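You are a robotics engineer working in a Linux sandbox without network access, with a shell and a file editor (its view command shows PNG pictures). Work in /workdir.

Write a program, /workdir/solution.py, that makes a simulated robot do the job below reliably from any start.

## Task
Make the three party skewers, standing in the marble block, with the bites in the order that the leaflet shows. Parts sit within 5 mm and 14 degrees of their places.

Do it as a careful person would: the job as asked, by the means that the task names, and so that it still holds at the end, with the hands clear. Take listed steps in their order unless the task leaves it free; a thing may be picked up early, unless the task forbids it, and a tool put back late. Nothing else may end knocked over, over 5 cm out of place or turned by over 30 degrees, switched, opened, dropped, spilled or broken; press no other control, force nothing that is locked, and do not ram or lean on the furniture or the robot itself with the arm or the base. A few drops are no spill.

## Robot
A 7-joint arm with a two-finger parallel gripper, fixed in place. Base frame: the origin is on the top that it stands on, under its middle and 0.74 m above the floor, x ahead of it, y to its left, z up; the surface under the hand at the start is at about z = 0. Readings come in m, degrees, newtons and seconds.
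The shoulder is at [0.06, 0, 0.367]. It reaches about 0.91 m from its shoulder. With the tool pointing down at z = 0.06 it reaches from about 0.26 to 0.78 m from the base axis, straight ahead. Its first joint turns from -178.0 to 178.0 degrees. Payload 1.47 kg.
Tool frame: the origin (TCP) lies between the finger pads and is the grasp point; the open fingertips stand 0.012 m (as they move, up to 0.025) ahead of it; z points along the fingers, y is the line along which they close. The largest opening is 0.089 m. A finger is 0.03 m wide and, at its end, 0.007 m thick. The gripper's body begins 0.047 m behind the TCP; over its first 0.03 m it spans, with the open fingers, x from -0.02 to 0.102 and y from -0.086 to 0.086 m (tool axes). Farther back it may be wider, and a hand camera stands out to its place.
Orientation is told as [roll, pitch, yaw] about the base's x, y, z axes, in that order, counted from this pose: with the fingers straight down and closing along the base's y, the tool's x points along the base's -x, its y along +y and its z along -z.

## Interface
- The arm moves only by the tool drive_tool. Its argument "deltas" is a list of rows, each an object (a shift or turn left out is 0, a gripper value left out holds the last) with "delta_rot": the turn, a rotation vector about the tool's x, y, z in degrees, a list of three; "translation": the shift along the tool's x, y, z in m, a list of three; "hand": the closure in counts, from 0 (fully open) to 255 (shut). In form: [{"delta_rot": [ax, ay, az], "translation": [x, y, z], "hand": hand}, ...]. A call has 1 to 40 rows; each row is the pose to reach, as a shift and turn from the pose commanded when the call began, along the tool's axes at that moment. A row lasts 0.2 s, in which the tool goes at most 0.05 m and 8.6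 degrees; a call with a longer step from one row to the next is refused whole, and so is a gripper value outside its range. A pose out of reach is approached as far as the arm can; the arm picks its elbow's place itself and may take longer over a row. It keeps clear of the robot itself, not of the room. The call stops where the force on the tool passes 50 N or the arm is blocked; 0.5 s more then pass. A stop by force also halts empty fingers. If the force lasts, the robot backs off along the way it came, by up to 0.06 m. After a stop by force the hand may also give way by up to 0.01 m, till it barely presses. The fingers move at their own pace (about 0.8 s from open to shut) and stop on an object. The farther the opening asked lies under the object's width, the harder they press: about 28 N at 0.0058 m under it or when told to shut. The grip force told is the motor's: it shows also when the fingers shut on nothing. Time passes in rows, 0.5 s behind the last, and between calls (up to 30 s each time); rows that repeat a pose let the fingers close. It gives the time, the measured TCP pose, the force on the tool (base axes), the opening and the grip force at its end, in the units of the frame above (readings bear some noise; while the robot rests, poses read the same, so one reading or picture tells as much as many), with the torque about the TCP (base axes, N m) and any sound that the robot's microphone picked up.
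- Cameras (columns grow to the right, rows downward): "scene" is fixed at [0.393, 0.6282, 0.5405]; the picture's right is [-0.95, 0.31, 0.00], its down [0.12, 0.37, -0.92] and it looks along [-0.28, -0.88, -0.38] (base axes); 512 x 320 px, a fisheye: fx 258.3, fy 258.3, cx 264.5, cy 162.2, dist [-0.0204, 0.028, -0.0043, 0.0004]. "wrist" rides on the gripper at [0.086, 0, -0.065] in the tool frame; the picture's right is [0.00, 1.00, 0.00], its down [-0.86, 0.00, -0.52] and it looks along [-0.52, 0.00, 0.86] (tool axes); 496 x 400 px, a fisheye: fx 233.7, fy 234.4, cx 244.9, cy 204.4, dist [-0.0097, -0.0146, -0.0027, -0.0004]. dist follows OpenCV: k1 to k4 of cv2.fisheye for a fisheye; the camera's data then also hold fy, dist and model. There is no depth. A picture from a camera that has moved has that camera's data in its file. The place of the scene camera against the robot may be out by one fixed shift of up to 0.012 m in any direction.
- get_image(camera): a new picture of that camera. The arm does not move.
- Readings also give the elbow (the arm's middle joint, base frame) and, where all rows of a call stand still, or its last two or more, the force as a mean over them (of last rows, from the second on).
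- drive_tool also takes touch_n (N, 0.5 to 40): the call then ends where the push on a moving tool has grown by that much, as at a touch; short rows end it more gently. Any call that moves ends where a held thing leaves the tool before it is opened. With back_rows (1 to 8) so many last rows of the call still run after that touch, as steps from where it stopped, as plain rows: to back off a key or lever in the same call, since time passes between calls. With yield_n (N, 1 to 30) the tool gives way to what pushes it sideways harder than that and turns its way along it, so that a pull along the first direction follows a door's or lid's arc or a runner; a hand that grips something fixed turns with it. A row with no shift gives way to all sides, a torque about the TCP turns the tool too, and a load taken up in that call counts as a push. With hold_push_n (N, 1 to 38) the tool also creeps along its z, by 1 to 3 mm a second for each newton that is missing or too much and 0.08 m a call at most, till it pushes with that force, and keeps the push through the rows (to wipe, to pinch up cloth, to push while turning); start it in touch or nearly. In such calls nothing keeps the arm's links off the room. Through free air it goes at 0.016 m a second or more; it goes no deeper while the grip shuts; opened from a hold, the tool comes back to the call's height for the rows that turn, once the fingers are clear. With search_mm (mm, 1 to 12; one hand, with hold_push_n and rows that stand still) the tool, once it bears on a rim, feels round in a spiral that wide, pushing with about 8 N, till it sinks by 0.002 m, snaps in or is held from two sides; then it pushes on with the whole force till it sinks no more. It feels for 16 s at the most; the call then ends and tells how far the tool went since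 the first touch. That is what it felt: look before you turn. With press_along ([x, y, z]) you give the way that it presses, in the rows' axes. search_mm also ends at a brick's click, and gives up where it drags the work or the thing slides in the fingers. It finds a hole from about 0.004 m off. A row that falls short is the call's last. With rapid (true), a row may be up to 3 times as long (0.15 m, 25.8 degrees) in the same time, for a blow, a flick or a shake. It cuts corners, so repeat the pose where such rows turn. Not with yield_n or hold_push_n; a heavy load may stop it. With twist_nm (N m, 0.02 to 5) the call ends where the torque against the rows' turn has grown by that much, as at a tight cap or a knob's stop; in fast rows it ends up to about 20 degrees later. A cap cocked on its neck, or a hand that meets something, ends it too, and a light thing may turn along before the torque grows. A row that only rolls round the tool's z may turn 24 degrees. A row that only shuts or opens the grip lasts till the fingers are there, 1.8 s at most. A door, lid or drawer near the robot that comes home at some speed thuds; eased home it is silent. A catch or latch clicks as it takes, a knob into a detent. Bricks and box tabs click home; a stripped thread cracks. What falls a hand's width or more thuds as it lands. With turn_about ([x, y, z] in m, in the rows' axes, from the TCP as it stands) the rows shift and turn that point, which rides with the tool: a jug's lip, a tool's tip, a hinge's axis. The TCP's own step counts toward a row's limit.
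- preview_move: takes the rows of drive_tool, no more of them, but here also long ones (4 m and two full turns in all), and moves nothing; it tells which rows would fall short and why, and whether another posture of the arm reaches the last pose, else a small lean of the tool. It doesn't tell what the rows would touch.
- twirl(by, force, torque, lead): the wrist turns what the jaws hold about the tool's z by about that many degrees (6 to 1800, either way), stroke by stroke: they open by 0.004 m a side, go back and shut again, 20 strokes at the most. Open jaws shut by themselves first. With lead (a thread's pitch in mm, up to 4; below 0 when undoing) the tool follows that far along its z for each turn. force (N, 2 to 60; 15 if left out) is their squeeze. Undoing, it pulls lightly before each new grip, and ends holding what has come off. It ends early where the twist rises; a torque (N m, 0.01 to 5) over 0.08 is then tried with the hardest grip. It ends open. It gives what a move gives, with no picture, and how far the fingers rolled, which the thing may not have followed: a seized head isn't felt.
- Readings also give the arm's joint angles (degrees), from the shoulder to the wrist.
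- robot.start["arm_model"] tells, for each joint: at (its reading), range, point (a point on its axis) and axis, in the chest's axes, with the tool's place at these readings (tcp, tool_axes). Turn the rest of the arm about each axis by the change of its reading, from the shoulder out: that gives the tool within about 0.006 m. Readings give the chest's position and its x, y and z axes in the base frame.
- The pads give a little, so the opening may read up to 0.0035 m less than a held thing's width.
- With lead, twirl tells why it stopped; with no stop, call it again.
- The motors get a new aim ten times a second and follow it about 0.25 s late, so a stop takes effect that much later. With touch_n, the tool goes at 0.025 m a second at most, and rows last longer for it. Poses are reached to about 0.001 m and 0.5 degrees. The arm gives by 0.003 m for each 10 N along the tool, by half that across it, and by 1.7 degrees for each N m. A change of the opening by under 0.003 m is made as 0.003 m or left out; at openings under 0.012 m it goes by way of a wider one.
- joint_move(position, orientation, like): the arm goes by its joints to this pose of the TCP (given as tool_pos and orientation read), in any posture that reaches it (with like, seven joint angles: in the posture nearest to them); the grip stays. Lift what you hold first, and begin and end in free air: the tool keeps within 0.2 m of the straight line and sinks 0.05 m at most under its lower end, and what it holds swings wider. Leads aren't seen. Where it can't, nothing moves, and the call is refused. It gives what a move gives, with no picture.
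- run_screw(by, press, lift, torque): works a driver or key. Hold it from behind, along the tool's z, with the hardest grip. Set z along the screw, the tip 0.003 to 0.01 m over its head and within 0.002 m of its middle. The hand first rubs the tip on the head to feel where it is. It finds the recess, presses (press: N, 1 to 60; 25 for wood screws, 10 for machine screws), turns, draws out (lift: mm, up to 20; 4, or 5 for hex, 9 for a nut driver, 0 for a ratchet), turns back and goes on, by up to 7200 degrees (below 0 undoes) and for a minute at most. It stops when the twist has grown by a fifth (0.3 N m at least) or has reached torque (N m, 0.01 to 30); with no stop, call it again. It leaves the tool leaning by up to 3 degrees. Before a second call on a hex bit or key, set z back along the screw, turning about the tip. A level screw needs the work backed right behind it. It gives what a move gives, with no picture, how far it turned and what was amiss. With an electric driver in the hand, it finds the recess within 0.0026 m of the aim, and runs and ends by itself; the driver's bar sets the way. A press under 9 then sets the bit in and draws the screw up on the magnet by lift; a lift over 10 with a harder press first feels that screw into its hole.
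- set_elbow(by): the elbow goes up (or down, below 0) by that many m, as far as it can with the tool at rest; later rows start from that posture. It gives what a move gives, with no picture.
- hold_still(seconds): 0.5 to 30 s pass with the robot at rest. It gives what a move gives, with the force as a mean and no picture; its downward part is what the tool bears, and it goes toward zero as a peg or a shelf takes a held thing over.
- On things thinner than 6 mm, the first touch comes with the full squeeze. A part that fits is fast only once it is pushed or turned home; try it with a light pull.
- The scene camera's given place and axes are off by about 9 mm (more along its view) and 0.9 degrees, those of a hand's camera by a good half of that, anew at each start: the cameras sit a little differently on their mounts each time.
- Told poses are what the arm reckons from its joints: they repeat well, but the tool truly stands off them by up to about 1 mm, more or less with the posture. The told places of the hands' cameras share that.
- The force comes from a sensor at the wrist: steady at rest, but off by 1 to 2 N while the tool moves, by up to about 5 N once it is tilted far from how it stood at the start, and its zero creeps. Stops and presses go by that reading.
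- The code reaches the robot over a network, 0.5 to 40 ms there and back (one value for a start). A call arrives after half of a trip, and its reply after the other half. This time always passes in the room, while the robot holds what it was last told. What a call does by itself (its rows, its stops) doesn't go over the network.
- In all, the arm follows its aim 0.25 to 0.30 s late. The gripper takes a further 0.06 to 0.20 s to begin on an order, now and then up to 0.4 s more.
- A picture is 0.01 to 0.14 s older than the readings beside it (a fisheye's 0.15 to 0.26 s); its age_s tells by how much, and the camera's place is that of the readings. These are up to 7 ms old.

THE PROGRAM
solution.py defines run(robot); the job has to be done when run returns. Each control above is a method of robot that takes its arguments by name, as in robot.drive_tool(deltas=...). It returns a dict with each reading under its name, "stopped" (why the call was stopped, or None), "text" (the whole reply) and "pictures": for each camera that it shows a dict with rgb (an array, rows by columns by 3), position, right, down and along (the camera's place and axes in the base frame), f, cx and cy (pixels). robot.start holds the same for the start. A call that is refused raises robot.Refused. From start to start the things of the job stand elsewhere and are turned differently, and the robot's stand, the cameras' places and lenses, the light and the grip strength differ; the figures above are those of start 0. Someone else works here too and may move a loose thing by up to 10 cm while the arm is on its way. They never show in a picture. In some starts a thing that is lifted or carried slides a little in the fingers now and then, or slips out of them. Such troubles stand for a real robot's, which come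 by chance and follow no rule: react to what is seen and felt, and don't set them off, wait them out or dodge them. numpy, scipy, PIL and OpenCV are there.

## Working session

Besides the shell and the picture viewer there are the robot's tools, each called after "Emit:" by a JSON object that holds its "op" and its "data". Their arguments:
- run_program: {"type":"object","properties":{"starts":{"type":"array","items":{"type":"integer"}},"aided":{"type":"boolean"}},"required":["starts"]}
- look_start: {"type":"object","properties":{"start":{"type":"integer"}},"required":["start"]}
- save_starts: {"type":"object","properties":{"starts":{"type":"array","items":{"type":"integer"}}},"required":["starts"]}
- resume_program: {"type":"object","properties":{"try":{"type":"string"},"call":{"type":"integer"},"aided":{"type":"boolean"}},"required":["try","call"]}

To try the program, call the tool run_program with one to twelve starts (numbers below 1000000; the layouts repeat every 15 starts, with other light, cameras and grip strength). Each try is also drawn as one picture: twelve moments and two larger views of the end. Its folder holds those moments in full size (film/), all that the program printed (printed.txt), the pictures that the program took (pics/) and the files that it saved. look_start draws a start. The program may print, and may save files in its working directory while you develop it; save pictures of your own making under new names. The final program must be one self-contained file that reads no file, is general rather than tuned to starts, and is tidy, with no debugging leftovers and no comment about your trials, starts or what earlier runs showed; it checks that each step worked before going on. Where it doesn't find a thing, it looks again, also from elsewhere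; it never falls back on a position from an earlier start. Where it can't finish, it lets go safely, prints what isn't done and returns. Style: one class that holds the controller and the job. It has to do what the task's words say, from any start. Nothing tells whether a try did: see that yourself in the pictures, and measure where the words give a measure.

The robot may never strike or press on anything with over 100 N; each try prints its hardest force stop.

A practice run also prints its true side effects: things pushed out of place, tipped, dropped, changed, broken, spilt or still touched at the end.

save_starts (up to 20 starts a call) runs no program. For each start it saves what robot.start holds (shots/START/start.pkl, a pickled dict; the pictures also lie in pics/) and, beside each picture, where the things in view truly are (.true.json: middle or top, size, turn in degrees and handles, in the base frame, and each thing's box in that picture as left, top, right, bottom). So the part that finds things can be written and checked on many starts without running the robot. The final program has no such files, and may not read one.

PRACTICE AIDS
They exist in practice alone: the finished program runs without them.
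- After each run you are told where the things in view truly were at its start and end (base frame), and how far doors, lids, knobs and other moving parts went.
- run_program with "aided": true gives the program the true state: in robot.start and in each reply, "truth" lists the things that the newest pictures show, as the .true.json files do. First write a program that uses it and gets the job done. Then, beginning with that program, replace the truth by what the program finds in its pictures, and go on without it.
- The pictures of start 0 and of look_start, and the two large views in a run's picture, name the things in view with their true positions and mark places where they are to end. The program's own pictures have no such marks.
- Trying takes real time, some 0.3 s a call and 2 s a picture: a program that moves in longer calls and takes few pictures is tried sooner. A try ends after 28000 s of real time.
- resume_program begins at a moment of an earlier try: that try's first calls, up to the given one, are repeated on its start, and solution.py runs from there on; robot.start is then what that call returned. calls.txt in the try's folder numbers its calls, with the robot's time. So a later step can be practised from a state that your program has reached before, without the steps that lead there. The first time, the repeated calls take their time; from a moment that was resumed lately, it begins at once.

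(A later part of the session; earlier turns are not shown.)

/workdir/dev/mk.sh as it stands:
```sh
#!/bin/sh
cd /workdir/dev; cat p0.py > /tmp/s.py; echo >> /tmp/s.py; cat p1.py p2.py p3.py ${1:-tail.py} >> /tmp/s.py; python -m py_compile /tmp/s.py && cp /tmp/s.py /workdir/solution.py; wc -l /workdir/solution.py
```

```bash
cd /workdir/dev; cat p3.py
```

```text
    # Looking

    def view_of(self, picture):
        spheres = hand_spheres(self.opening)
        spheres = spheres[spheres[:, 0] < 0.04]
        return make_view(picture, self.mount, np.c_[self.tcp + spheres[:, :3] @ self.axes.T, spheres[:, 3]])

    def look(self):
        self.read(self.robot.hold_still(seconds=0.5))
        self.feel_grip()
        return self.view_of(self.robot.get_image(camera="wrist")["pictures"]["wrist"])

    def look_at(self, point, distance, headings, tilts, lowest=0.0):
        """A picture of a point from the handiest of the given sides, or None if the arm reaches none."""
        headings, ranks, scales = np.array(list(product(headings, range(len(tilts)), (1, 1.3)))).T
        axes = attitude(headings, np.take(tilts, np.int32(ranks)))
        tcp = point - axes @ CAMERA_IN_TOOL - axes @ CAMERA_SIGHT * distance * scales[:, None]
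        tcp[:, 2] = np.clip(tcp[:, 2], lowest, HIGHEST)
        cost, joints = self.rate(tcp, axes, np.zeros(3), self.load_spheres())
        screens = self.fixtures() + self.floors() + self.skewer_boxes()
        screens = [screen for screen in screens if distance_from([screen], point) > 0.005]
        hidden = distance_from(screens, np.linspace(point, tcp + axes @ CAMERA_IN_TOOL, 50)[2:]).min(0) < 0.005
        cost += np.abs(joints - self.joints).max(1) / 100 + ranks + 20 * (scales - 1) + 6 * hidden
        for best in cost.argsort()[:4]:
            if np.isfinite(cost[best]) and self.route(joints[best]):
                self.travel(joints[best])
                return self.look()
        return None

    def look_round(self, point, distance, sides, tilts, lowest=0.0):
        """Pictures of a point from those of the sides that the arm reaches."""
        views = [self.look_at(point, distance, fan(side, 15, 30), tilts, lowest) for side in sides]
        return [view for view in views if view]

    def block_heading(self):
        return heading_of(self.block.frame[:, 0])

    def look_at_block(self, side, distance, tilts):
        headings = fan(self.block_heading() + side, 20, 35)
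        return self.look_at(self.block.centre + UP * BLOCK_TOP, distance, headings, tilts)

    def set_block(self, block):
        """Note the block's place, its first hole on the left as the leaflet shows it."""
        about_face = self.leaflet and block.frame[:, 0] @ self.leaflet.frame[:, 0] < 0
        self.block = block_at(block.centre, block.frame @ turn(UP, 180 if about_face else 0))

    def find_kit(self):
        """Find the block and both trays, turning round on the spot if need be; the leaflet stands behind them."""
        view, spot, trays = self.look(), self.aim * FLAT + UP * SURVEY_HEIGHT, []
        self.drive(spot)
        for swing in (0, 120, 240, 60, 180, 300):
            if swing:
                sides = fan(heading_of(-self.axes[:, 1]) + swing, 20)
                view = self.look_at(spot * FLAT, 0.4, sides, (10,), SURVEY_HEIGHT) or view
            block = find_block(view, view.eye + 0.3 * view.axes[:, 2], 0.4)
            if block.support < 0.3:
                continue
            self.set_block(block)
            sides = self.block_heading() + swing + np.array([90, -90, 75, -75, 105, -105])
            view = self.look_at(self.block.centre, 0.4, sides, (20, 10), SURVEY_HEIGHT - 0.01) or view
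            block = find_block(view, block.centre, 0.3)
            if block.support < 0.45:
                continue
            for tray in find_trays(view, block):
                trays = [tray] + [other for other in trays if length(other.centre - tray.centre) > 0.25][:1]
            if len(trays) == 2:
                middle, row = (trays[0].centre + trays[1].centre) / 2, trays[1].centre - trays[0].centre
                frame = turn(UP, heading_of(row * np.sign(np.cross(row, middle)[2])))
                self.leaflet = Record(kind="leaflet", centre=middle + frame @ [0, 0.175, 0.003], frame=frame)
                self.trays, self.white = trays, np.mean([tray.colour for tray in trays], 0)
                self.keep_out = [box(tray.centre, TRAY_HALF + UP * PICK_TIP, tray.frame) for tray in trays]
                self.set_block(block)
                return view
        raise Setback("the block and the trays are not in sight")

    def calibrate(self, overview):
        """Learn how the camera sits on the hand by viewing the block from several sides."""
        views, sightings = [], []
        stations = ((270, 0, 0.2), (270, 35, 0.17), (180, 15, 0.2), (90, 0, 0.2), (90, -25, 0.2), (0, 15, 0.2))
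        for side, tilt, distance in ((None, 0, 0), *stations):
            view = overview if side is None else self.look_at_block(side, distance, (tilt, tilt + 12))
            block = view and find_block(view, self.block.centre, 0.12)
            if block and block.support > 0.45:
                self.set_block(block)
                views.append(view)
                sightings.append(Record(kind="block", centre=block.centre, frame=self.block.frame))
        if len(views) < 4:
            raise Setback("the block is not seen from enough sides")
        rough, _, _ = solve_mount(views, sightings)
        views = [mounted(view, rough) for view in views]
        leeways = on_table(0.015, 2), on_table(0.002, 1, 0.003)
        sightings = [fit_twice([view], block_at(seen.centre + view.axes @ rough[:3], seen.frame), *leeways)
                     for view, seen in zip(views, sightings)]
        fine, block, misses = solve_mount(views, sightings)
        if np.sum(misses < 0.8) < max(4, len(views) - 1):
            raise Setback("the views of the block disagree")
        self.mount = self.mount + rough + fine
        self.set_block(block)
        self.veins = np.median([veins_of(mounted(view, fine), self.block) for view in views], 0)
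        return mounted(overview, rough + fine)

    def read_leaflet(self, overview):
        views, costs = [overview], 0
        for side, distance in ((-90, 0.22), (-70, 0.19), (-110, 0.19), (-90, 0.28)):
            panel = self.leaflet.centre + self.leaflet.frame @ turn(AHEAD, LEAFLET_SLOPE) @ [0.05, 0.075, 0]
            view = self.look_at(panel, distance, fan(heading_of(self.leaflet.frame[:, 0]) + side, 15, 30), (-20, -10))
            if view is None:
                continue
            views.append(view)
            middles = [self.leaflet.centre + self.leaflet.frame[:, 0] * shift for shift in (-0.03, 0, 0.03)]
            guesses = [fit(views, altered(self.leaflet, centre=middle), on_table(0.03, 7)) for middle in middles]
            leaflet = max(guesses, key=lambda guess: guess.support)
            leaflet = fit(views, leaflet, on_table(0.01, 2, 0.004))
            seen = read_recipe(view, leaflet) if leaflet.support > 0.55 else None
            if seen is not None:
                self.leaflet, costs = leaflet, costs + seen
                recipe, lead = best_recipe(costs)
                if recipe and lead > 0.025:
                    return recipe
        raise Setback("the leaflet cannot be read")

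    def resting(self, view, spot, kind, frame):
        """A bite where the line of sight through a spot first meets something to rest on."""
        height = SIZES[kind][1 if frame[2, 2] > 0.5 else 0] / 2
        for floor in self.floors() + [box([0, 0, 0], [9, 9, 0])]:
            top = floor[1][2]
            centre = view.eye + (spot - view.eye) * (top + height - view.eye[2]) / (spot - view.eye)[2]
            if distance_from([floor], centre * FLAT) <= 0:
                return Record(kind=kind, centre=centre, frame=frame)

    def identify(self, view, spot):
        """The bite, upright or else lying, that fits a spot in a picture best, or None."""
        solids = [floor for floor in self.floors() if floor[1][2] > TRAY_FLOOR]
        misfits, guesses = colour_misfit(view, spot, self.white, solids), []
        kinds = [kind for kind in misfits if misfits[kind] < min(5, min(misfits.values()) + 2.5)]
        for lean, kind in product((0, 90), kinds):
            if lean and any(bite.likeness > 0.6 for bite in guesses):
                break
            yaws = (0, 45, 90, 135) if lean else (0, 30, 60) if kind == "cheddar" else (0,)
            for yaw in yaws:
                bite = self.resting(view, spot, kind, turn(UP, yaw) @ turn(LEFT, lean))
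                bite = fit([view], bite, on_table(0.008, 25 if len(yaws) > 1 else 0))
                misfit = colour_misfit(view, bite.centre + UP * 0.005, self.white, solids)[kind]
                unusual = lean / 1500 + 0.12 * (floor_height(solids, bite.centre) > 0)
                bite.likeness = bite.support - 0.05 * misfit - unusual
                if distance_from(solids, bite.centre) > 0.005:
                    guesses.append(bite)
        return max(guesses, key=lambda bite: bite.likeness, default=None)

    def note_bites(self, view, reach=0.25):
        """Note the loose bites that a picture shows clearly, and return the doubtful ones, the best first."""
        picks = [bounds(thing) for thing in self.loose if thing.kind == "pick"]
        screens, doubtful = self.fixtures() + self.skewer_boxes() + picks, []
        for spot in find_spots(view, reach, self.floors()[:1]):
            in_sight = distance_from(screens, np.linspace(spot, view.eye, 80)).min() > 0
            bite = self.identify(view, spot) if in_sight else None
            if bite is None or any(length((bite.centre - place) * FLAT) < 0.015 for place in self.ruled_out):
                continue
            known = [thing for thing in self.loose if length((bite.centre - thing.centre) * FLAT) < 0.018]
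            if known:
                if known[0].kind not in (bite.kind, "pick") and bite.likeness > known[0].likeness:
                    vars(known[0]).update(vars(bite))
            elif bite.likeness > 0.45 and upright(bite):
                self.loose.append(bite)
            elif bite.likeness > 0.2:
                doubtful.append(bite)
        return sorted(doubtful, key=lambda bite: -bite.likeness)

    def note_picks(self, view):
        for foot in self.sockets()[:3]:
            pick = Record(kind="pick", centre=foot + UP * PICK_LENGTH / 2, frame=np.eye(3), likeness=1.0)
            pick = fit([view], pick, on_table(0.006))
            if pick.support > 0.31 and all(length(pick.centre - known.centre) > 0.018 for known in self.loose):
                self.loose.append(pick)

    def stray_pick(self, views, around, earlier=()):
        """The likeliest pick round a place; of the known ones only `earlier` counts."""
        screens = self.fixtures() + self.rims() + self.skewer_boxes()
        screens += [bounds(thing) for thing in self.loose if all(thing is not pick for pick in earlier)]
        screens += [box(self.holder.centre, HOLDER_HALF + [0.01, 0.006, 0.04], self.holder.frame)]
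        return find_pick(views, around, self.white, self.floors(), self.sockets(), screens, earlier)

    def look_at_holder(self):
        across = heading_of(self.holder.frame[:, 1]) + np.array([0, 180, -25, 25, 155, 205])
        return self.look_at(self.holder.centre + UP * 0.04, 0.25, across, (5, -10, 15), PICK_TIP + 0.047)

    def take_stock(self):
        """Find the holder and all that lies on the trays."""
        views = [self.look_at(tray.centre, 0.32, ALL_SIDES, (20, 30, 10), PICK_TIP + 0.05) for tray in self.trays]
        if None in views:
            raise Setback("a tray cannot be viewed")
        self.trays = [fit_twice([view], tray, on_table(0.03, 4), on_table(0.005, 1))
                      for view, tray in zip(views, self.trays)]
        holder = find_holder(views, self.trays)
        if holder.support < 0.4:
            raise Setback("the picks' holder is not in sight")
        self.holder, self.loose, self.ruled_out = holder, [], []
        view = self.look_at_holder()
        if view:
            self.holder = fit(views + [view], holder, on_table(0.005, 2))
            self.note_picks(view)
        for view in views:
            self.note_bites(view)
        if self.lacking("pick") <= 0:
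            self.keep_out = []
        for kind in ["pick", *COLOURS]:
            self.search(kind)

    def survey(self):
        overview = self.calibrate(self.find_kit())
        self.recipe = self.read_leaflet(overview)
        self.take_stock()

    def lacking(self, kind):
        """How many things of a kind are neither on a skewer nor known to lie somewhere."""
        known = sum(self.skewers, []) + [thing.kind for thing in self.loose]
        return (3 if kind == "pick" else 2) - known.count(kind)

    def sightings(self, kind, place):
        """Look at a place, note what is clear to see there, and return what might be a thing of a kind."""
        if kind == "pick":
            sides = heading_of(self.shoulder - place) + np.array([-60, 60, 180])
            views = self.look_round(place + UP * 0.03, 0.3, sides, (-5, 5), 0.225)
            pick = views and self.stray_pick(views, place)
            return [pick] if pick and pick.likeness > 0.18 else []
        distance, lowest = (0.24, 0) if self.attempt > 1 and self.attempt % 2 == 0 else (0.32, PICK_TIP + 0.05)
        view = self.look_at(place, distance, ALL_SIDES, (20, 30, 10, 0, 45, -15), lowest)
        return [bite for bite in self.note_bites(view) if bite.kind == kind][:2] if view else []

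    def search(self, kind):
        """Look over the table for what is lacking of a kind, outward from where it was last."""
        if self.lacking(kind) <= 0:
            return
        self.ready_fingers(FULL_OPENING - 0.02)
        view = self.look_at_holder() if kind == "pick" else None
        if view:
            self.note_picks(view)
        for thing in sorted(self.loose, key=lambda thing: thing.likeness):
            if self.lacking(thing.kind) < 0:
                self.inspect(thing)
        last = self.block.centre if self.last_contact is None else self.last_contact * FLAT
        places = np.array(list(product((-0.52, -0.27, 0, 0.27, 0.5), (-0.42, -0.25, -0.08, 0.1), (0,))))
        places += self.random.uniform(-0.05, 0.05, places.shape)
        places = (self.leaflet.centre + places @ self.leaflet.frame.T) * FLAT
        places = [place for place in places if distance_from(self.fixtures(), place + UP * 0.05) > 0.01]
        for place in [last] + sorted(places, key=lambda place: length(place - last)):
            if self.lacking(kind) <= 0:
                break
            for thing in self.sightings(kind, place):
                if self.lacking(kind) > 0:
                    self.loose.append(thing)
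                    if self.inspect(thing) is None:
                        self.ruled_out.append(thing.centre)
        self.keep_out = []

    def inspect(self, thing):
        """Measure a thing from close by and return the pictures; forget it and return None if it is not there."""
        if thing.kind == "pick":
            views, found = self.inspect_pick(thing)
        else:
            views, found = self.inspect_bite(thing)
        others = [other for other in self.loose if other is not thing]
< truncated lines 264-312 >
... in views if view], self.block, on_table(0.003, 1.5)))

    def shows_block(self, view):
        """Whether enough of the block's top is in a picture to tell its place."""
        top = patch(self.block.centre + UP * BLOCK_TOP, self.block.frame, BLOCK_HALF[:2], 0.005)
        return sample(view.free, project(view, top)).mean() > 0.2

    def block_stays(self, view):
        """Whether a picture shows the block where it is thought to be, judged across the line of sight."""
        sight = self.block.centre + UP * BLOCK_TOP - view.eye
        shift = match_block(view, self.block, self.veins, 0.04, 0).centre - self.block.centre
        return length(np.cross(shift, sight)) < 0.0033 * length(sight)

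    def sees_in_place(self, kind, slot):
        """Look at a skewer from the side, and tell whether the next thing for it is on its seat."""
        for sides in ([90, -90, 60, -60, 120, -120], [60, -60, 45, -45], [120, -120, 135, -135], ALL_SIDES):
            headings = self.block_heading() + np.array(sides)
            self.skewers[slot].append(kind)
            try:
                view = self.look_at(self.hole(slot) + UP * 0.07, 0.22, headings, (-15, -5, 5))
            finally:
                self.skewers[slot].pop()
            if view and not self.block_stays(view):
                self.find_block_again()
            elif view:
                thing = Record(kind=kind, centre=self.seat(kind, slot), frame=self.block.frame)
                thing = fit([view], thing, on_table(0.003, 20 if kind == "cheddar" else 0, 0.003))
                if thing.support > (0.31 if kind == "pick" else 0.42):
                    return True
        return False

    # Handling

    def forget(self, thing):
        self.loose = [other for other in self.loose if other is not thing]

    def confirm(self, thing, views, reach):
        """Measure a thing anew; if the newest picture does not show it, it has to be searched for."""
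        found = fit(views, thing, leeway_of(thing, reach))
        least = 0.31 if thing.kind != "pick" else 0.2 if upright(thing) else 0.1
        if fit(views[-1:], found, on_table(0.0015)).support < least:
            self.forget(thing)
            self.last_contact = thing.centre
            raise Setback(f"the {thing.kind} is not where it was")
        thing.centre, thing.frame = found.centre, found.frame if upright(thing) else leaning(found.frame[:, 2])

    def remoteness(self, thing):
        """Near things are taken first, those found out of reach last, and after some setbacks any."""
        out_of_reach = any(length(thing.centre - place) < 0.03 for place in self.ruled_out)
        chance = 0.1 * max(self.attempt - 2, 0) * self.random.random()
        return length(thing.centre - self.block.centre) + out_of_reach + chance

    def push_clear(self, bite, slot, views):
        """Slide a bite from between the skewers to where it can be taken, and tell whether there is such a place."""
        plans = [self.plan_push(bite, side) for side in (1, -1)]
        plans = [plan for plan in plans if plan and self.plan_grasp(plan.goal, slot)]
        if not plans:
            return False
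        plan = min(plans, key=lambda plan: plan.cost)
        self.loose.append(bite)
        self.ready_fingers(0)
        self.travel(plan.joints)
        self.confirm(bite, views + [self.look()], 0.003)
        if self.drive(plan.start, step=0.005, touch_n=3):
            self.drive(plan.start + plan.stroke, step=0.003, touch_n=3)
            bite.centre = plan.goal.centre + self.aim - plan.start - plan.stroke
            self.drive(plan.start, step=0.006)
        self.drive(plan.start + plan.rise)
        return True

    def free_tips(self):
        """Feel for what is under the open fingers and return how far they had to rise to keep clear of it.

        Tips that rub on something shut with a jerk, which dents soft food.
        """
        aim = self.aim
        free = self.drive(aim - UP * ROOM_UNDER_TIPS, step=0.0006, touch_n=1.5)
        rise = UP * (0 if free else max(self.tcp[2] + ROOM_UNDER_TIPS - aim[2], 0))
        self.drive(aim + rise)
        return rise

    def take(self, kind, slot):
        self.search(kind)
        thing = min((thing for thing in self.loose if thing.kind == kind), key=self.remoteness, default=None)
        if thing is None:
            raise Setback(f"no {kind} is in sight")
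        views = self.inspect(thing)
        if views is None or thing.kind != kind:
            self.last_contact = thing.centre
            raise Setback(f"the {kind} is not where it was")
        plan = self.plan_grasp(thing, slot)
        if plan is None:
            self.forget(thing)
            self.last_contact = thing.centre
            if kind != "pick" and self.push_clear(thing, slot, views):
                raise Setback(f"the {kind} lay too close to the skewers")
            self.ruled_out.append(thing.centre)
            raise Setback(f"the {kind} cannot be reached")
        self.ready_fingers(plan.opening)
        self.travel(plan.joints)
        views.append(self.look())
        facing = heading_of(thing.frame[:, 1])
        self.confirm(thing, views, 0.004)
        axes = turn(UP, heading_of(thing.frame[:, 1]) - facing) @ plan.axes
        goal = thing.centre - axes @ plan.grip
        if not upright(thing):
            self.drive(goal + plan.rise, axes)
        if not self.drive(goal, axes, step=0.006, touch_n=4):
            if length(self.tcp - goal) > 0.003:
                self.missed.append((goal, axes))
                self.drive(goal + plan.rise)
                raise Setback(f"the fingers do not get to the {kind}")
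            self.drive(self.aim + UP * 0.001)
        if kind != "pick" and plan.near_floor:
            thing.centre = thing.centre + self.free_tips()
        try:
            self.confirm(thing, views + [self.look()], 0.002)
            self.set_opening(plan.squeeze)
            self.forget(thing)
            tilt = plan.tilt if plan.tilt is None or upright(thing) else seating(thing, axes)[0]
            self.held = altered(thing, squeeze=plan.squeeze, tilt=tilt, taken_with=axes,
                                grip=self.axes.T @ (thing.centre - self.tcp) * [1, 0, 1],
                                in_hand=axes.T @ thing.frame if tilt is None else attitude(0, tilt).T)
            self.feel_grip()
        except Setback:
            self.set_opening(plan.opening)
            self.drive(goal + plan.rise)
            raise
        self.drive(self.aim + (UP * 0.055 if kind == "pick" and upright(thing) else plan.rise), step=0.012)

    def set_down(self):
        """Put the held thing down where it can be taken afresh, and let go."""
        held, plan = self.held, self.plan_set_down()
        if plan is None:
            raise Setback(f"there is no room to put the {held.kind} down")
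        self.travel(plan.joints)
        self.drive(plan.centre - plan.axes @ held.grip - UP * 0.003 * (held.kind == "pick"), step=0.005, touch_n=2)
        self.release()
        self.set_opening(self.opening + 0.014)
        self.drive(self.aim + UP * (0.1 if held.kind == "pick" else 0.06))
        if held.kind == "pick":
            self.keep_out = [box(plan.centre * FLAT, [0.01, 0.01, PICK_TIP])]

    def check_load(self, view, far):
        """How far the held thing has slid up in the fingers: a little either way, or by about `far` if that shows."""
        held = self.held
        centre, frame = self.tcp + self.axes @ held.grip, self.axes @ held.in_hand
        leeway = np.c_[[0.01 * UP, 0.001 * self.axes[:, 1]], np.zeros((2, 3))]
        near, off = (fit([view], altered(held, centre=centre + UP * shift, frame=frame), leeway, pull=0.025)
                     for shift in (0, far))
        least = 0.22 if held.kind == "pick" else 0.3
        found = off if off.support > max(near.support, least) + 0.06 else near
        return found.centre[2] - centre[2] if found.support > least else 0.0

    def hover(self, slot):
        """Bring the held thing over its slot, make sure of the block's place, and return the plan and a picture."""
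        held = self.held
        for just_measured in (False, True, True):
            plan = held.tilt is not None and self.plan_place(held.kind, slot, held.grip, held.tilt)
            if not plan or not np.isfinite(plan.cost):
                raise Setback(f"the {held.kind} has to be taken another way")
            self.travel(plan.joints)
            view = self.look()
            if self.block_stays(view) if self.shows_block(view) else just_measured:
                return plan, view
            self.find_block_again()
        raise Setback("the block is not where it should be")

    def feel_way_in(self, over, entry, low, spacing, pace):
        """Go down at spots round `over` till the load goes well in, and tell how far it passed the height `entry`."""
        ways, depths = np.array([np.cross(self.aim_axes[:, 1], UP), self.aim_axes[:, 1]]) * spacing, []
        for probe in PROBES:
            spot = over + probe @ ways
            self.drive(spot + UP * (entry + 0.008), touch_n=6)
            self.drive(spot + UP * low, step=pace, touch_n=3)
            depths.append(entry - (self.tcp - over)[2])
            if depths[-1] > WELL_IN:
                return depths[-1]
            self.drive(spot + UP * (entry + 0.008))
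        return np.median(depths)

    def foot_swing(self, slid):
        """How far the foot of the held pick has swung aside, given how far the pick has slid up in the fingers."""
        held, pivot, view = self.held, self.axes[:, 1], self.look()
        pick = altered(held, centre=self.tcp + self.axes @ held.grip + UP * slid, frame=self.axes @ held.in_hand)
        arm = pick.centre - self.tcp - 0.015 * self.axes[:, 2]
        found = fit([view], pick, [0.1 * np.r_[np.cross(pivot, arm), pivot], np.r_[0.001 * pivot, 0, 0, 0]])
        return found.centre - pick.centre - (found.frame - pick.frame)[:, 2] * PICK_LENGTH / 2

    def place(self, slot):
        """Stand the held pick in its hole or thread the held bite, and let go."""
        held, kind = self.held, self.held.kind
        plan, view = self.hover(slot)
        slid = min(self.check_load(view, -0.018 if kind == "pick" else 0), 0.002)
        held.grip = held.grip + plan.axes.T @ UP * slid
        over, half = self.hole(slot) - plan.axes @ held.grip, SIZES[kind][1] / 2
        if kind == "pick":
            hole = fit([view], Record(kind="hole", centre=self.hole(slot), frame=np.eye(3)), on_table(0.004), pull=0.02)
            over += (hole.centre - self.hole(slot)) / 2 * (hole.support > 0.45)
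            stroke = BLOCK_TOP + half, plan.low + min(slid, 0) - 0.005, 0.002, 0.002
            depth = self.feel_way_in(over, *stroke)
            if depth <= WELL_IN:
                depth = self.feel_way_in(over - self.foot_swing(depth) * FLAT, *stroke)
        else:
            depth = self.feel_way_in(over, PICK_TIP + half, plan.low, 0.0026, 0.005)
        if depth <= WELL_IN:
            raise Setback(f"the {kind} does not go in")
        view = self.look()
        pushed_back = kind != "pick" and self.check_load(view, 0.018) > max(depth - WELL_IN, 0.008)
        if pushed_back or self.shows_block(view) and not self.block_stays(view):
            raise Setback(f"the {kind} is not seen to be in")
        self.release()
        self.set_opening(0.024 if kind == "pick" else SIZES[kind][0] + 0.012)
        self.rise()

    def rise(self):
        """Go straight up till the fingers and their load are over the picks' tips, if they are near the block."""
        spheres = self.load_spheres()
        lack = PICK_TIP + 0.012 - (self.tcp[2] + spheres[:, :3] @ self.axes[2] - spheres[:, 3]).min()
        if self.held and self.held.kind == "pick":
            lack -= PICK_TIP - BLOCK_TOP - 0.012
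        if lack > 0 and self.block and length((self.tcp - self.block.centre) * FLAT) < 0.13:
            self.drive(self.aim + UP * lack)

    def ready_fingers(self, width):
        """Set the empty fingers' opening where no skewer can be between or beside them."""
        self.rise()
        self.set_opening(width)

    # The job

    def tried(self, action, *arguments):
        """Whether an action went through without a setback; a picture that makes no sense counts as one."""
        try:
            action(*arguments)
        except (Setback, self.robot.Refused, ValueError, cv2.error) as setback:
            print(f"Setback: {setback}")
            return False
        return True

    def advance(self, kind, slot):
        """Bring one thing to its place from whatever state the last attempt has left."""
        self.rise()
        if self.held:
            self.set_down()
        if self.let_go_at is None or length((self.let_go_at - self.hole(slot)) * FLAT) > 0.03:
            if self.attempt % 4 == 3:
                self.find_block_again()
                self.take_stock()
            self.take(kind, slot)
            self.place(slot)
        seated = self.sees_in_place(kind, slot)
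        self.let_go_at = None
        if not seated:
            raise Setback(f"the {kind} is not on its seat")
        self.skewers[slot].append(kind)
        self.last_contact, self.keep_out, self.missed = None, [], []

    def empty_hand(self):
        """Be rid of a load that has no place to go; if it cannot be set down properly, lower it till it touches."""
        self.rise()
        if self.held and not self.tried(self.set_down) and self.held:
            self.drive(self.aim * FLAT + UP * FINGERTIP, step=0.005, touch_n=2)
            self.release()
            self.set_opening(self.opening + 0.014)
            self.drive(self.aim * FLAT + UP * 0.25)

    def withdraw(self):
        """Take the hand well clear of the skewers."""
        sides = self.block_heading() + np.r_[fan(90, 20), fan(-90, 20)]
        if self.look_at(self.block.centre + UP * 0.08, 0.33, sides, (-10, 0, 10), PICK_TIP + 0.11) is None:
            self.drive(self.aim * FLAT + UP * SURVEY_HEIGHT)

    def persist(self, attempts, action, *arguments):
        for self.attempt in range(attempts):
            if self.tried(action, *arguments):
                return True
        return False

    def work(self):
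        if not self.persist(4, self.survey):
            print("Not done: the things for the job were not found.")
            return
        orders = [("pick", *order) for order in self.recipe]
        for layer, slot in product(range(5), range(3)):
            if len(self.skewers[slot]) == layer and not self.persist(ATTEMPTS, self.advance, orders[slot][layer], slot):
                self.persist(3, self.empty_hand)
        self.persist(3, self.withdraw)
        for slot, order in enumerate(orders):
            missing = order[len(self.skewers[slot]):]
            state = f"not done, it lacks {', '.join(missing)}" if missing else ", ".join(order[1:])
            print(f"Skewer {slot + 1}: {state}")
```

```bash
cd /workdir/dev; grep SWING ../runs/053_start39/out.txt; grep -n -i "setback" ../runs/053_start39/out.txt; cat tail_dev.py; cat pz.sh; ./mk.sh tail_dev.py
```

```text
  SWING slid -4.7 [12.1 -0. ]
96:>> Setback: the pick does not go in
363:>> Setback: the tomato lay too close to the skewers
394:>> Setback: the olive lay too close to the skewers


import pickle, time, builtins, sys, traceback
OUT=open('out.txt','w')
def note(*a): builtins.print(*a, file=OUT, flush=True)
def print(*a): builtins.print(*a); note('>>', *a)
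np.set_printoptions(precision=4, suppress=True, linewidth=200)
NAMES={'cheddar cube':'cheddar','salami chunk':'salami','cucumber chunk':'cucumber','pierced tomato':'tomato','mozzarella pearl':'mozzarella','queen olive':'olive','party pick':'pick','marble block':'block'}
mm=lambda v: np.round(np.array(v)*1000,1)
_fit=fit
def fit(views, thing, leeway, pull=0.01):
    f=_fit(views, thing, leeway, pull); who=sys._getframe(1).f_code.co_name
    if views and who in ('confirm','check_load','place','block_stays','sees_in_place','note_picks','find_block_again','take_stock','inspect_pick'):
        T=[t for t in getattr(views[-1],'truth',None) or [] if NAMES.get(t['name'])==thing.kind]
        t=min(T,key=lambda t:length(t['centre']-f.centre),default=None)
        note('    fit',who,thing.kind,len(views),'sup %.2f'%f.support,'shift',mm(f.centre-thing.centre),*(['err',mm(f.centre-t['centre']+UP*0.016*(thing.kind=='block')),t['tilt']] if t else []))
    return f
_solve=solve_mount
def solve_mount(*a):
    r=_solve(*a); note('  mount',mm(r[0][:3]),np.degrees(r[0][3:]).round(2),r[2].round(2)); return r
class Spy:
    def __init__(self, robot): self._r=robot; self.truth=None; self.calls=0
    def __getattr__(self, name):
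        f=getattr(self._r,name)
        if name in('start','Refused'): return f
        def call(**k):
            try: r=f(**k)
            except self._r.Refused as e:
                note('   !! REFUSED',name,e,k if name=='joint_move' else ''); raise
            self.calls+=1
            if name=='get_image': self.truth=r.get('truth'); self.pic=r['pictures']['wrist']
            elif 'tool_pos' in r:
                self.last={a:b for a,b in r.items() if a not in('pictures','truth')}
                heard=[l for l in r['text'].split('\n') if 'heard' in l]
                if heard or r.get('stopped'): note('   !!',self.calls,r['clock'],(r.get('stopped') or '')[:52],r['orientation'],r['wrist_torque'],heard,r['tool_pos'],r['ft_force'],r['grip_width'],r['gripper_force'])
            return r
        return call
class Logged(SkewerMaker):
    def look(self):
        v=SkewerMaker.look(self); v.truth=self.robot.truth; f=sys._getframe(1)
        while f.f_code.co_name in('look_at','look_round','look_at_block') or f.f_code.co_name.startswith('<'): f=f.f_back
        pic=dict(self.robot.pic); pic['rgb']=cv2.imencode('.png',pic['rgb'])[1]
        cp=lambda r: r and Record(**vars(r))
        self.log.append(dict(tag=f.f_code.co_name,pic=pic,truth=v.truth,last=self.robot.last,mount=self.mount,white=self.white,veins=self.veins if f.f_code.co_name=='read_leaflet' else None,block=cp(self.block),held=cp(self.held),leaflet=cp(self.leaflet),holder=cp(self.holder),trays=self.trays,loose=[cp(t) for t in self.loose],skewers=[list(s) for s in self.skewers],call=self.robot.calls))
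        note('  look',len(self.log)-1,f.f_code.co_name,'call',self.robot.calls,'t',self.robot.last['clock'],'J',self.joints.round())
        return v
    def plan_grasp(self, thing, *a):
        p=SkewerMaker.plan_grasp(self, thing, *a); note('  plan',thing.kind,thing.centre,p and (p.tilt,'lean %.0f'%np.degrees(np.arcsin(p.axes[2,0])),mm(p.grip),round(float(p.cost),1))); return p
    def err(self,b,truth):
        T=[t for t in truth or [] if NAMES.get(t['name'])==b.kind]; t=min(T,key=lambda t:length(t['centre']-b.centre),default=None)
        return (b.kind,b.centre,'like %.2f sup %.2f lean %.0f'%(b.likeness,b.support,np.degrees(np.arccos(min(1,b.frame[2,2])))),'err',t and mm(b.centre-t['centre']),t and t['tilt'])
    def note_bites(self, view, *a):
        n=len(self.loose); d=SkewerMaker.note_bites(self, view, *a)
        for b in self.loose[n:]: note('    new',*self.err(b,view.truth))
        for b in d[:3]: note('    doubt',*self.err(b,view.truth))
        return d
    def stray_pick(self, views, *a):
        p=SkewerMaker.stray_pick(self, views, *a); note('    stray',len(views),*self.err(p,views[-1].truth)); return p
    def inspect(self, thing):
        v=SkewerMaker.inspect(self, thing); note('   inspected',v and len(v),*self.err(thing,self.robot.truth),*(['shade %.2f'%bore_shade(v,thing,thing.frame[None,:,2])[0]] if v and thing.kind!='pick' else [])); return v
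    def set_opening(self,w):
        SkewerMaker.set_opening(self,w)
        if sys._getframe(1).f_code.co_name=='take' and self.grip_force>0.5 or w in SQUEEZES.values(): note('   grip',w,self.opening,self.grip_force)
    def set_down(self):
        note('  SET DOWN'); SkewerMaker.set_down(self)
    def advance(self, kind, slot):
        note('STEP',kind,slot,self.attempt); return SkewerMaker.advance(self, kind, slot)
def run(robot):
    m=Logged(Spy(robot)); m.log=[]
    try: m.work()
    except Exception: note(traceback.format_exc()); raise
    finally: pickle.dump(m.log, open('log.pkl','wb')); note('END',m.robot.last['clock'],'cpu',time.process_time())
_pl=Logged.place
def place(self,slot):
    note('  hole',self.hole(slot),'block',self.block.centre,round(self.block_heading(),2),'grip',mm(self.held.grip)); return _pl(self,slot)
Logged.place=place

_fw=Logged.feel_way_in
def feel_way_in(self,over,*a):
    if self.held.kind=='pick' and BIAS:
        b=compass(self.random.uniform(0,360))*BIAS; note('   BIAS',mm(np.array([np.cross(self.axes[:,1],UP),self.axes[:,1]])@b)); over=over+b
    n=self.robot.calls; r=None
    try: r=_fw(self,over,*a); return r
    finally: note('   feel',self.held and self.held.kind,'depth',r and mm(r),'probes',(self.robot.calls-n+1)//3)
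Logged.feel_way_in=feel_way_in
BIAS=0

_fs=Logged.foot_swing
def foot_swing(self,slid):
    r=_fs(self,slid); note('  SWING slid',mm(slid),mm(np.array([np.cross(self.axes[:,1],UP),self.axes[:,1]])@r)); return r
Logged.foot_swing=foot_swing
#!/bin/sh
for d in /workdir/runs/$1_start*; do echo == $d; grep -n "PUT\|PUSH\|ONBLOCK\|Setback\|!! [0-9].* 0.0 2[0-9]" $d/out.txt | grep -v "left the tool" | sed 's/  */ /g; s/array//g; s/the force on the tool changed by//' | cut -c1-150 | head -${2:-40}; done
1800 /workdir/solution.py
```

```bash
cd /workdir/dev; cat p0.py; sed -n 260,315p p3.py
```

```text
"""Makes three party skewers in the marble block, with the bites in the order that the leaflet shows.

All seeing is done with the wrist camera, whose place on the hand is first measured against the block. Things are found
by their colour and measured by fitting their outlines to the edges in the pictures. The picks are stood in the block,
then the bites are threaded on layer by layer, and each is checked in a picture. What has been moved or has slipped out
of the fingers is searched for and taken up again.

Lengths are in metres and angles in degrees, in the base frame unless tool axes are named. A thing is a record with
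its `kind`, its `centre` and its `frame`, a matrix whose columns are its own axes.
"""
from itertools import product
from types import SimpleNamespace as Record

import cv2
import numpy as np
from scipy.optimize import least_squares
from scipy.sparse.csgraph import dijkstra
from scipy.spatial.transform import Rotation

AHEAD, LEFT, UP = np.eye(3)
FLAT = np.array([1.0, 1.0, 0.0])
ALL_SIDES = np.arange(0, 360, 30)

# The hand, in tool axes, the heights that it works at, and how far one leg of its way may stray from a straight line.
TOOL_DOWN = np.diag([-1.0, 1.0, -1.0])
FULL_OPENING, FINGERTIP, FINGER_HALF_WIDTH, PALM = 0.0887, 0.025, 0.015, -0.047
ROOM_UNDER_TIPS = 0.0025
CAMERA_IN_TOOL = np.array([0.086, 0.0, -0.065])
CAMERA_SIGHT = np.array([-0.516, 0.0, 0.857])
SURVEY_HEIGHT, HIGHEST = 0.33, 0.35
GREATEST_BOW = np.array([0.14, 0.14, 0.04])

# The kit. A size is a width and a height.
TRAY_HALF = np.array([0.11, 0.14, 0.0])
TRAY_FLOOR, TRAY_RIM = 0.004, 0.011
HOLDER_HALF = np.array([0.085, 0.015, 0.0])
HOLDER_TOP, HOLDER_PITCH = 0.018, 0.06
BLOCK_HALF = np.array([0.105, 0.0375, 0.016])
BLOCK_TOP, VEIN_STEP = 0.032, 0.001
HOLE_PITCH, HOLE_RADIUS, HOLE_FLOOR = 0.0702, 0.0064, 0.008
PICK_LENGTH, GUARD_TOP, HANDLE_WIDTH = 0.14, 0.04, 0.012
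PICK_TIP = HOLE_FLOOR + PICK_LENGTH
PICK_RISES = np.array([-6, 0, 6, 12, 19, 27, 35, 43, 51, 59, 66, 73, 80, 87])
SIZES = {"cheddar": (0.023, 0.020), "salami": (0.030, 0.016), "cucumber": (0.033, 0.016),
         "tomato": (0.028, 0.023), "mozzarella": (0.028, 0.022), "olive": (0.021, 0.021),
         "pick": (0.004, PICK_LENGTH)}
BORES = {"cheddar": 0.0065, "salami": 0.0075, "cucumber": 0.0075, "tomato": 0.008, "mozzarella": 0.008, "olive": 0.008}
ROUND = ("tomato", "mozzarella", "olive")

# Colours: a tray's redness and yellowness against the table, and each bite's hue, depth of colour and paleness.
TRAY_TINT = np.array([-0.23, -0.31])
COLOURS = {"cheddar": (20, 1.65, 0.1), "salami": (3, 0.72, 0.15), "cucumber": (93, 1.0, 0.66),
           "tomato": (2, 1.35, 0.1), "mozzarella": (41, 0.5, 1.35), "olive": (68, 0.28, 0.15)}
CUCUMBER_RIND = (100, 0.08, 0.04)

# The leaflet, its drawing of the finished block, and the inks of the bites there as parts of the paper's white.
LEAFLET_HALF = np.array([0.21, 0.15, 0.0])
LEAFLET_SLOPE = 60.5
DRAWN_SCALE, DRAWN_SLANT = 0.4, 0.1
PRINTED = {"cheddar": (0.63, 0.36, 0.18), "salami": (0.38, 0.18, 0.17), "cucumber": (0.22, 0.26, 0.18),
           "tomato": (0.6, 0.19, 0.17), "mozzarella": (0.74, 0.72, 0.67), "olive": (0.37, 0.35, 0.19)}
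ORDERS = list(product(PRINTED, repeat=4))

# The opening to ask for, so that a thing is held and not dented.
SQUEEZES = {"cheddar": 0.0205, "salami": 0.0267, "cucumber": 0.0292, "tomato": 0.0229, "mozzarella": 0.0227,
            "olive": 0.0169, "pick": 0.0}

# Ways to hold a thing: how far off its middle (across the fingers, along its axis), how much wider the fingers open,
# how far they reach below it, and what the planner charges for it. The tilts of a thing in the hand have charges too,
# and so has the detour of setting it down to take it afresh.
GRASP_LEANS = (30, 0, 38, 10, 20, -10, -20, -30, -38, 50, -50, 60)
BITE_HOLDS = [Record(across=across, along=0, play=play, dip=dip, cost=cost) for across, play, dip, cost in (
    (None, 0.014, 0.02, 0), (0, 0.009, 0.02, 9), (0.007, 0.008, 0.02, 12), (-0.007, 0.008, 0.02, 12),
    (0.011, 0.006, 0.02, 20), (-0.011, 0.006, 0.02, 20), (None, 0.006, 0.009, 20), (0, 0.006, 0.003, 22))]
PICK_HOLDS = [Record(across=0, along=along, play=play, dip=dip, cost=cost) for along, play, dip, cost in (
    (0.042, 0.02, 0.02, 0), (0.008, 0.02, 0.02, 5), (0.042, 0.011, 0.02, 12), (0.025, 0.011, 0.02, 12),
    (-0.005, 0.016, 0.02, 12), (0.042, 0.011, 0.006, 18), (0.02, 0.011, 0.006, 20), (-0.054, 0.012, 0.02, 0),
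    (-0.048, 0.008, 0.003, 8))]
BITE_TILTS = {-60: 14, -38: 6, -30: 4, -20: 5, -10: 7, 0: 7, 10: 6, 20: 3, 30: 0, 38: 1, 50: 5, 60: 7, 78: 12}
PICK_TILTS = {-60: 14, -35: 6, -20: 3, -10: 1.5, 0: 0, 10: 0.5, 20: 1.5, 30: 2.5, 60: 7, 90: 14}
DETOUR = 30

# The steps by which a hole or a tip is felt for, the depth that shows it found, and how often a thing is tried.
PROBES = [(0, 0), (0, 1), (0, -1), (1, 0), (-1, 0), (2, 0), (-2, 0), (1, 1), (-1, -1), (1, -1), (-1, 1)]
WELL_IN = 0.013
ATTEMPTS = 20


# Geometry

def altered(record, **changes):
    return Record(**{**vars(record), **changes})


def turn(axis, degrees):
    """The rotation about a unit axis, for one angle or many."""
    cross = np.cross(np.eye(3), axis)
    angle = np.radians(degrees)[..., None, None]
    return np.eye(3) + np.sin(angle) * cross + (1 - np.cos(angle)) * (cross @ cross)


def compass(heading):
    return turn(UP, heading) @ AHEAD


def heading_of(vector):
    return np.degrees(np.arctan2(vector[..., 1], vector[..., 0]))


def wrap(degrees, period=360.0):
    return (degrees + period / 2) % period - period / 2


def fan(heading, *spreads):
    """A heading, and those that lie the given angles to either side of it."""
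    return heading + np.r_[0, np.outer(spreads, [-1, 1]).ravel()]


def length(vector):
    return np.linalg.norm(vector, axis=-1)


def attitude(heading, tilt):
    """Tool axes with the camera's side facing `heading` and raised by `tilt`."""
    return turn(UP, np.add(heading, 180.0)) @ TOOL_DOWN @ turn(LEFT, tilt)


def leaning(axis):
    """The axes of a thing whose own z lies along `axis` and whose y is level."""
    return turn(UP, heading_of(axis)) @ turn(LEFT, np.degrees(np.arccos(np.clip(axis[..., 2], -1, 1))))


def upright(thing):
    return thing.frame[2, 2] > 0.985


def seating(thing, axes):
    """By how much a thing's axis leans along the fingers' faces, and how far it is twisted out of them, in degrees."""
    axis = axes.T @ thing.frame[:, 2]
    if thing.kind != "pick" and axis[2] > 0:
        axis = -axis
    twist = np.degrees(np.arcsin(min(abs(axis[1]), 1)))
    if thing.kind == "cheddar" and upright(thing):
        twist = abs(wrap(heading_of(axes[:, 1]) - heading_of(thing.frame[:, 1]), 90))
    return round(np.degrees(np.arctan2(axis[0], -axis[2]))), twist


def box(centre, half, axes=np.eye(3)):
    return np.asarray(centre, float), np.asarray(half, float), axes


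def block_at(centre, frame):
    return Record(kind="block", centre=centre * FLAT, frame=frame)


def bounds(thing):
    width, height = SIZES[thing.kind]
    return box(thing.centre, np.maximum([width / 2, width / 2, height / 2], 0.006), thing.frame)


def distance_from(boxes, points):
    """How far each point lies outside the nearest box; negative inside."""
    least = np.full(points.shape[:-1], np.inf)
    for centre, half, axes in boxes:
        beyond = np.abs((points - centre) @ axes) - half
        least = np.minimum(least, length(np.maximum(beyond, 0)) + np.minimum(beyond.max(-1), 0))
    return least


def floor_height(floors, points):
    """How high the top lies that a thing at each of these points would rest on."""
    tops = [floor[1][2] * (distance_from([floor], points * FLAT) <= 0) for floor in floors]
    return np.max([np.zeros(points.shape[:-1])] + tops, 0)


def hand_spheres(opening):
    """Spheres (x, y, z, radius) that cover the hand and wrist, in tool axes."""
    side = [(x, opening / 2 + 0.004, z, 0.0045) for x in (-0.011, 0, 0.011) for z in (0.021, 0.011)]
    side += [(x, opening / 2 + 0.008, z, 0.008) for x in (-0.008, 0.008) for z in (-0.001, -0.015)]
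    side += [(x, opening / 2 + 0.022, z, 0.011) for x in (-0.005, 0.005) for z in (-0.025, -0.04)]
    side += [(x, y, -0.06, 0.013) for x in (-0.01, 0.01) for y in (0.008, 0.024, 0.04)]
    side += [(0, opening / 2 + 0.033, -0.06, 0.01), (0, 0.027, -0.085, 0.029), (0, 0.018, -0.115, 0.035),
             (-0.046, 0.012, -0.092, 0.017), (-0.046, 0.012, -0.114, 0.017)]
    middle = [(0, 0, -0.085, 0.029), (0.05, 0, -0.118, 0.009), (0.067, 0, -0.104, 0.009), (0.089, 0, -0.081, 0.023)]
    middle += [(0, 0, z, 0.044) for z in (-0.15, -0.19, -0.23, -0.255)]
    return np.array(side + [(x, -y, z, r) for x, y, z, r in side] + middle)

            views, found = self.inspect_pick(thing)
        else:
            views, found = self.inspect_bite(thing)
        others = [other for other in self.loose if other is not thing]
        if found is None or any(length(other.centre - found.centre) < 0.01 for other in others):
            self.forget(thing)
            return None
        vars(thing).update(vars(found))
        return views

    def inspect_pick(self, pick):
        if upright(pick) and length((pick.centre - self.sockets()[:3]) * FLAT).min() < 0.008:
            view = self.look_at_holder()
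            found = fit([view], pick, on_table(0.006)) if view else pick
            return [view] if view else [], found if found.support > 0.27 else None
        sides = heading_of(pick.frame[:, 1]) + np.arange(0, 360, 90)
        views = self.look_round(pick.centre, 0.22, sides, (-10, 0, 10, 25, 40), 0.2 * upright(pick))
        found = self.stray_pick(views, pick.centre, [pick]) if len(views) > 1 else pick
        return views, found if found.likeness > 0.25 and found.support > 0.33 else None

    def inspect_bite(self, bite):
        """A bite that does not show its bore from above is viewed from all round."""
        view = self.look_at(bite.centre, 0.2, ALL_SIDES, (25, 15, 35, 0, 50, -15))
        if view is None:
            return [], bite if bite.likeness > 0.45 else None
        self.note_bites(view, 0.12)
        found = self.identify(view, bite.centre)
        if found is None or found.likeness < 0.2:
            return [view], None
        if upright(found) and found.likeness > 0.4 and bore_shade([view], found, UP[None])[0] > 0.3:
            return [view], found
        self.ready_fingers(FULL_OPENING - 0.02)
        sides = heading_of(found.frame[:, 0]) + np.arange(0, 360, 90)
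        views = [view] + self.look_round(found.centre, 0.18, sides, (-25, -15, -5, 5))
        found = find_attitude(views, found)
        if abs(found.frame[2, 2]) > 0.96:
            level = turn(UP, heading_of(found.frame[:, 1]))
            found = fit(views, self.resting(view, found.centre, found.kind, level), on_table(0.003, 30))
        bore_seen = bore_shade(views, found, found.frame[None, :, 2])[0] > 0.25
        return views, found if found.support > (0.3 if bore_seen else 0.45) else None

    def find_block_again(self):
        """Find the block from above after it has been moved, and measure it from two sides."""
        self.keep_out = [box(self.block.centre, BLOCK_HALF + [0.1, 0.1, PICK_TIP], self.block.frame)]
        self.drive(self.aim * FLAT + UP * max(self.aim[2], 0.31 if self.held and self.held.kind == "pick" else 0.23))
        view = self.look_at(self.block.centre, 0.36, ALL_SIDES, (20, 10), self.aim[2])
        block = view and match_block(view, self.block, self.veins, 0.13, 46)
        if not block or block.likeness < 0.2:
            raise Setback("the block is not in sight")
        self.set_block(block)
        self.keep_out = []
        views = [self.look_at_block(side, 0.25, (0, 10, 20)) for side in (90, -90)]
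        self.set_block(fit([view] + [view for view in views if view], self.block, on_table(0.003, 1.5)))

    def shows_block(self, view):
        """Whether enough of the block's top is in a picture to tell its place."""
```

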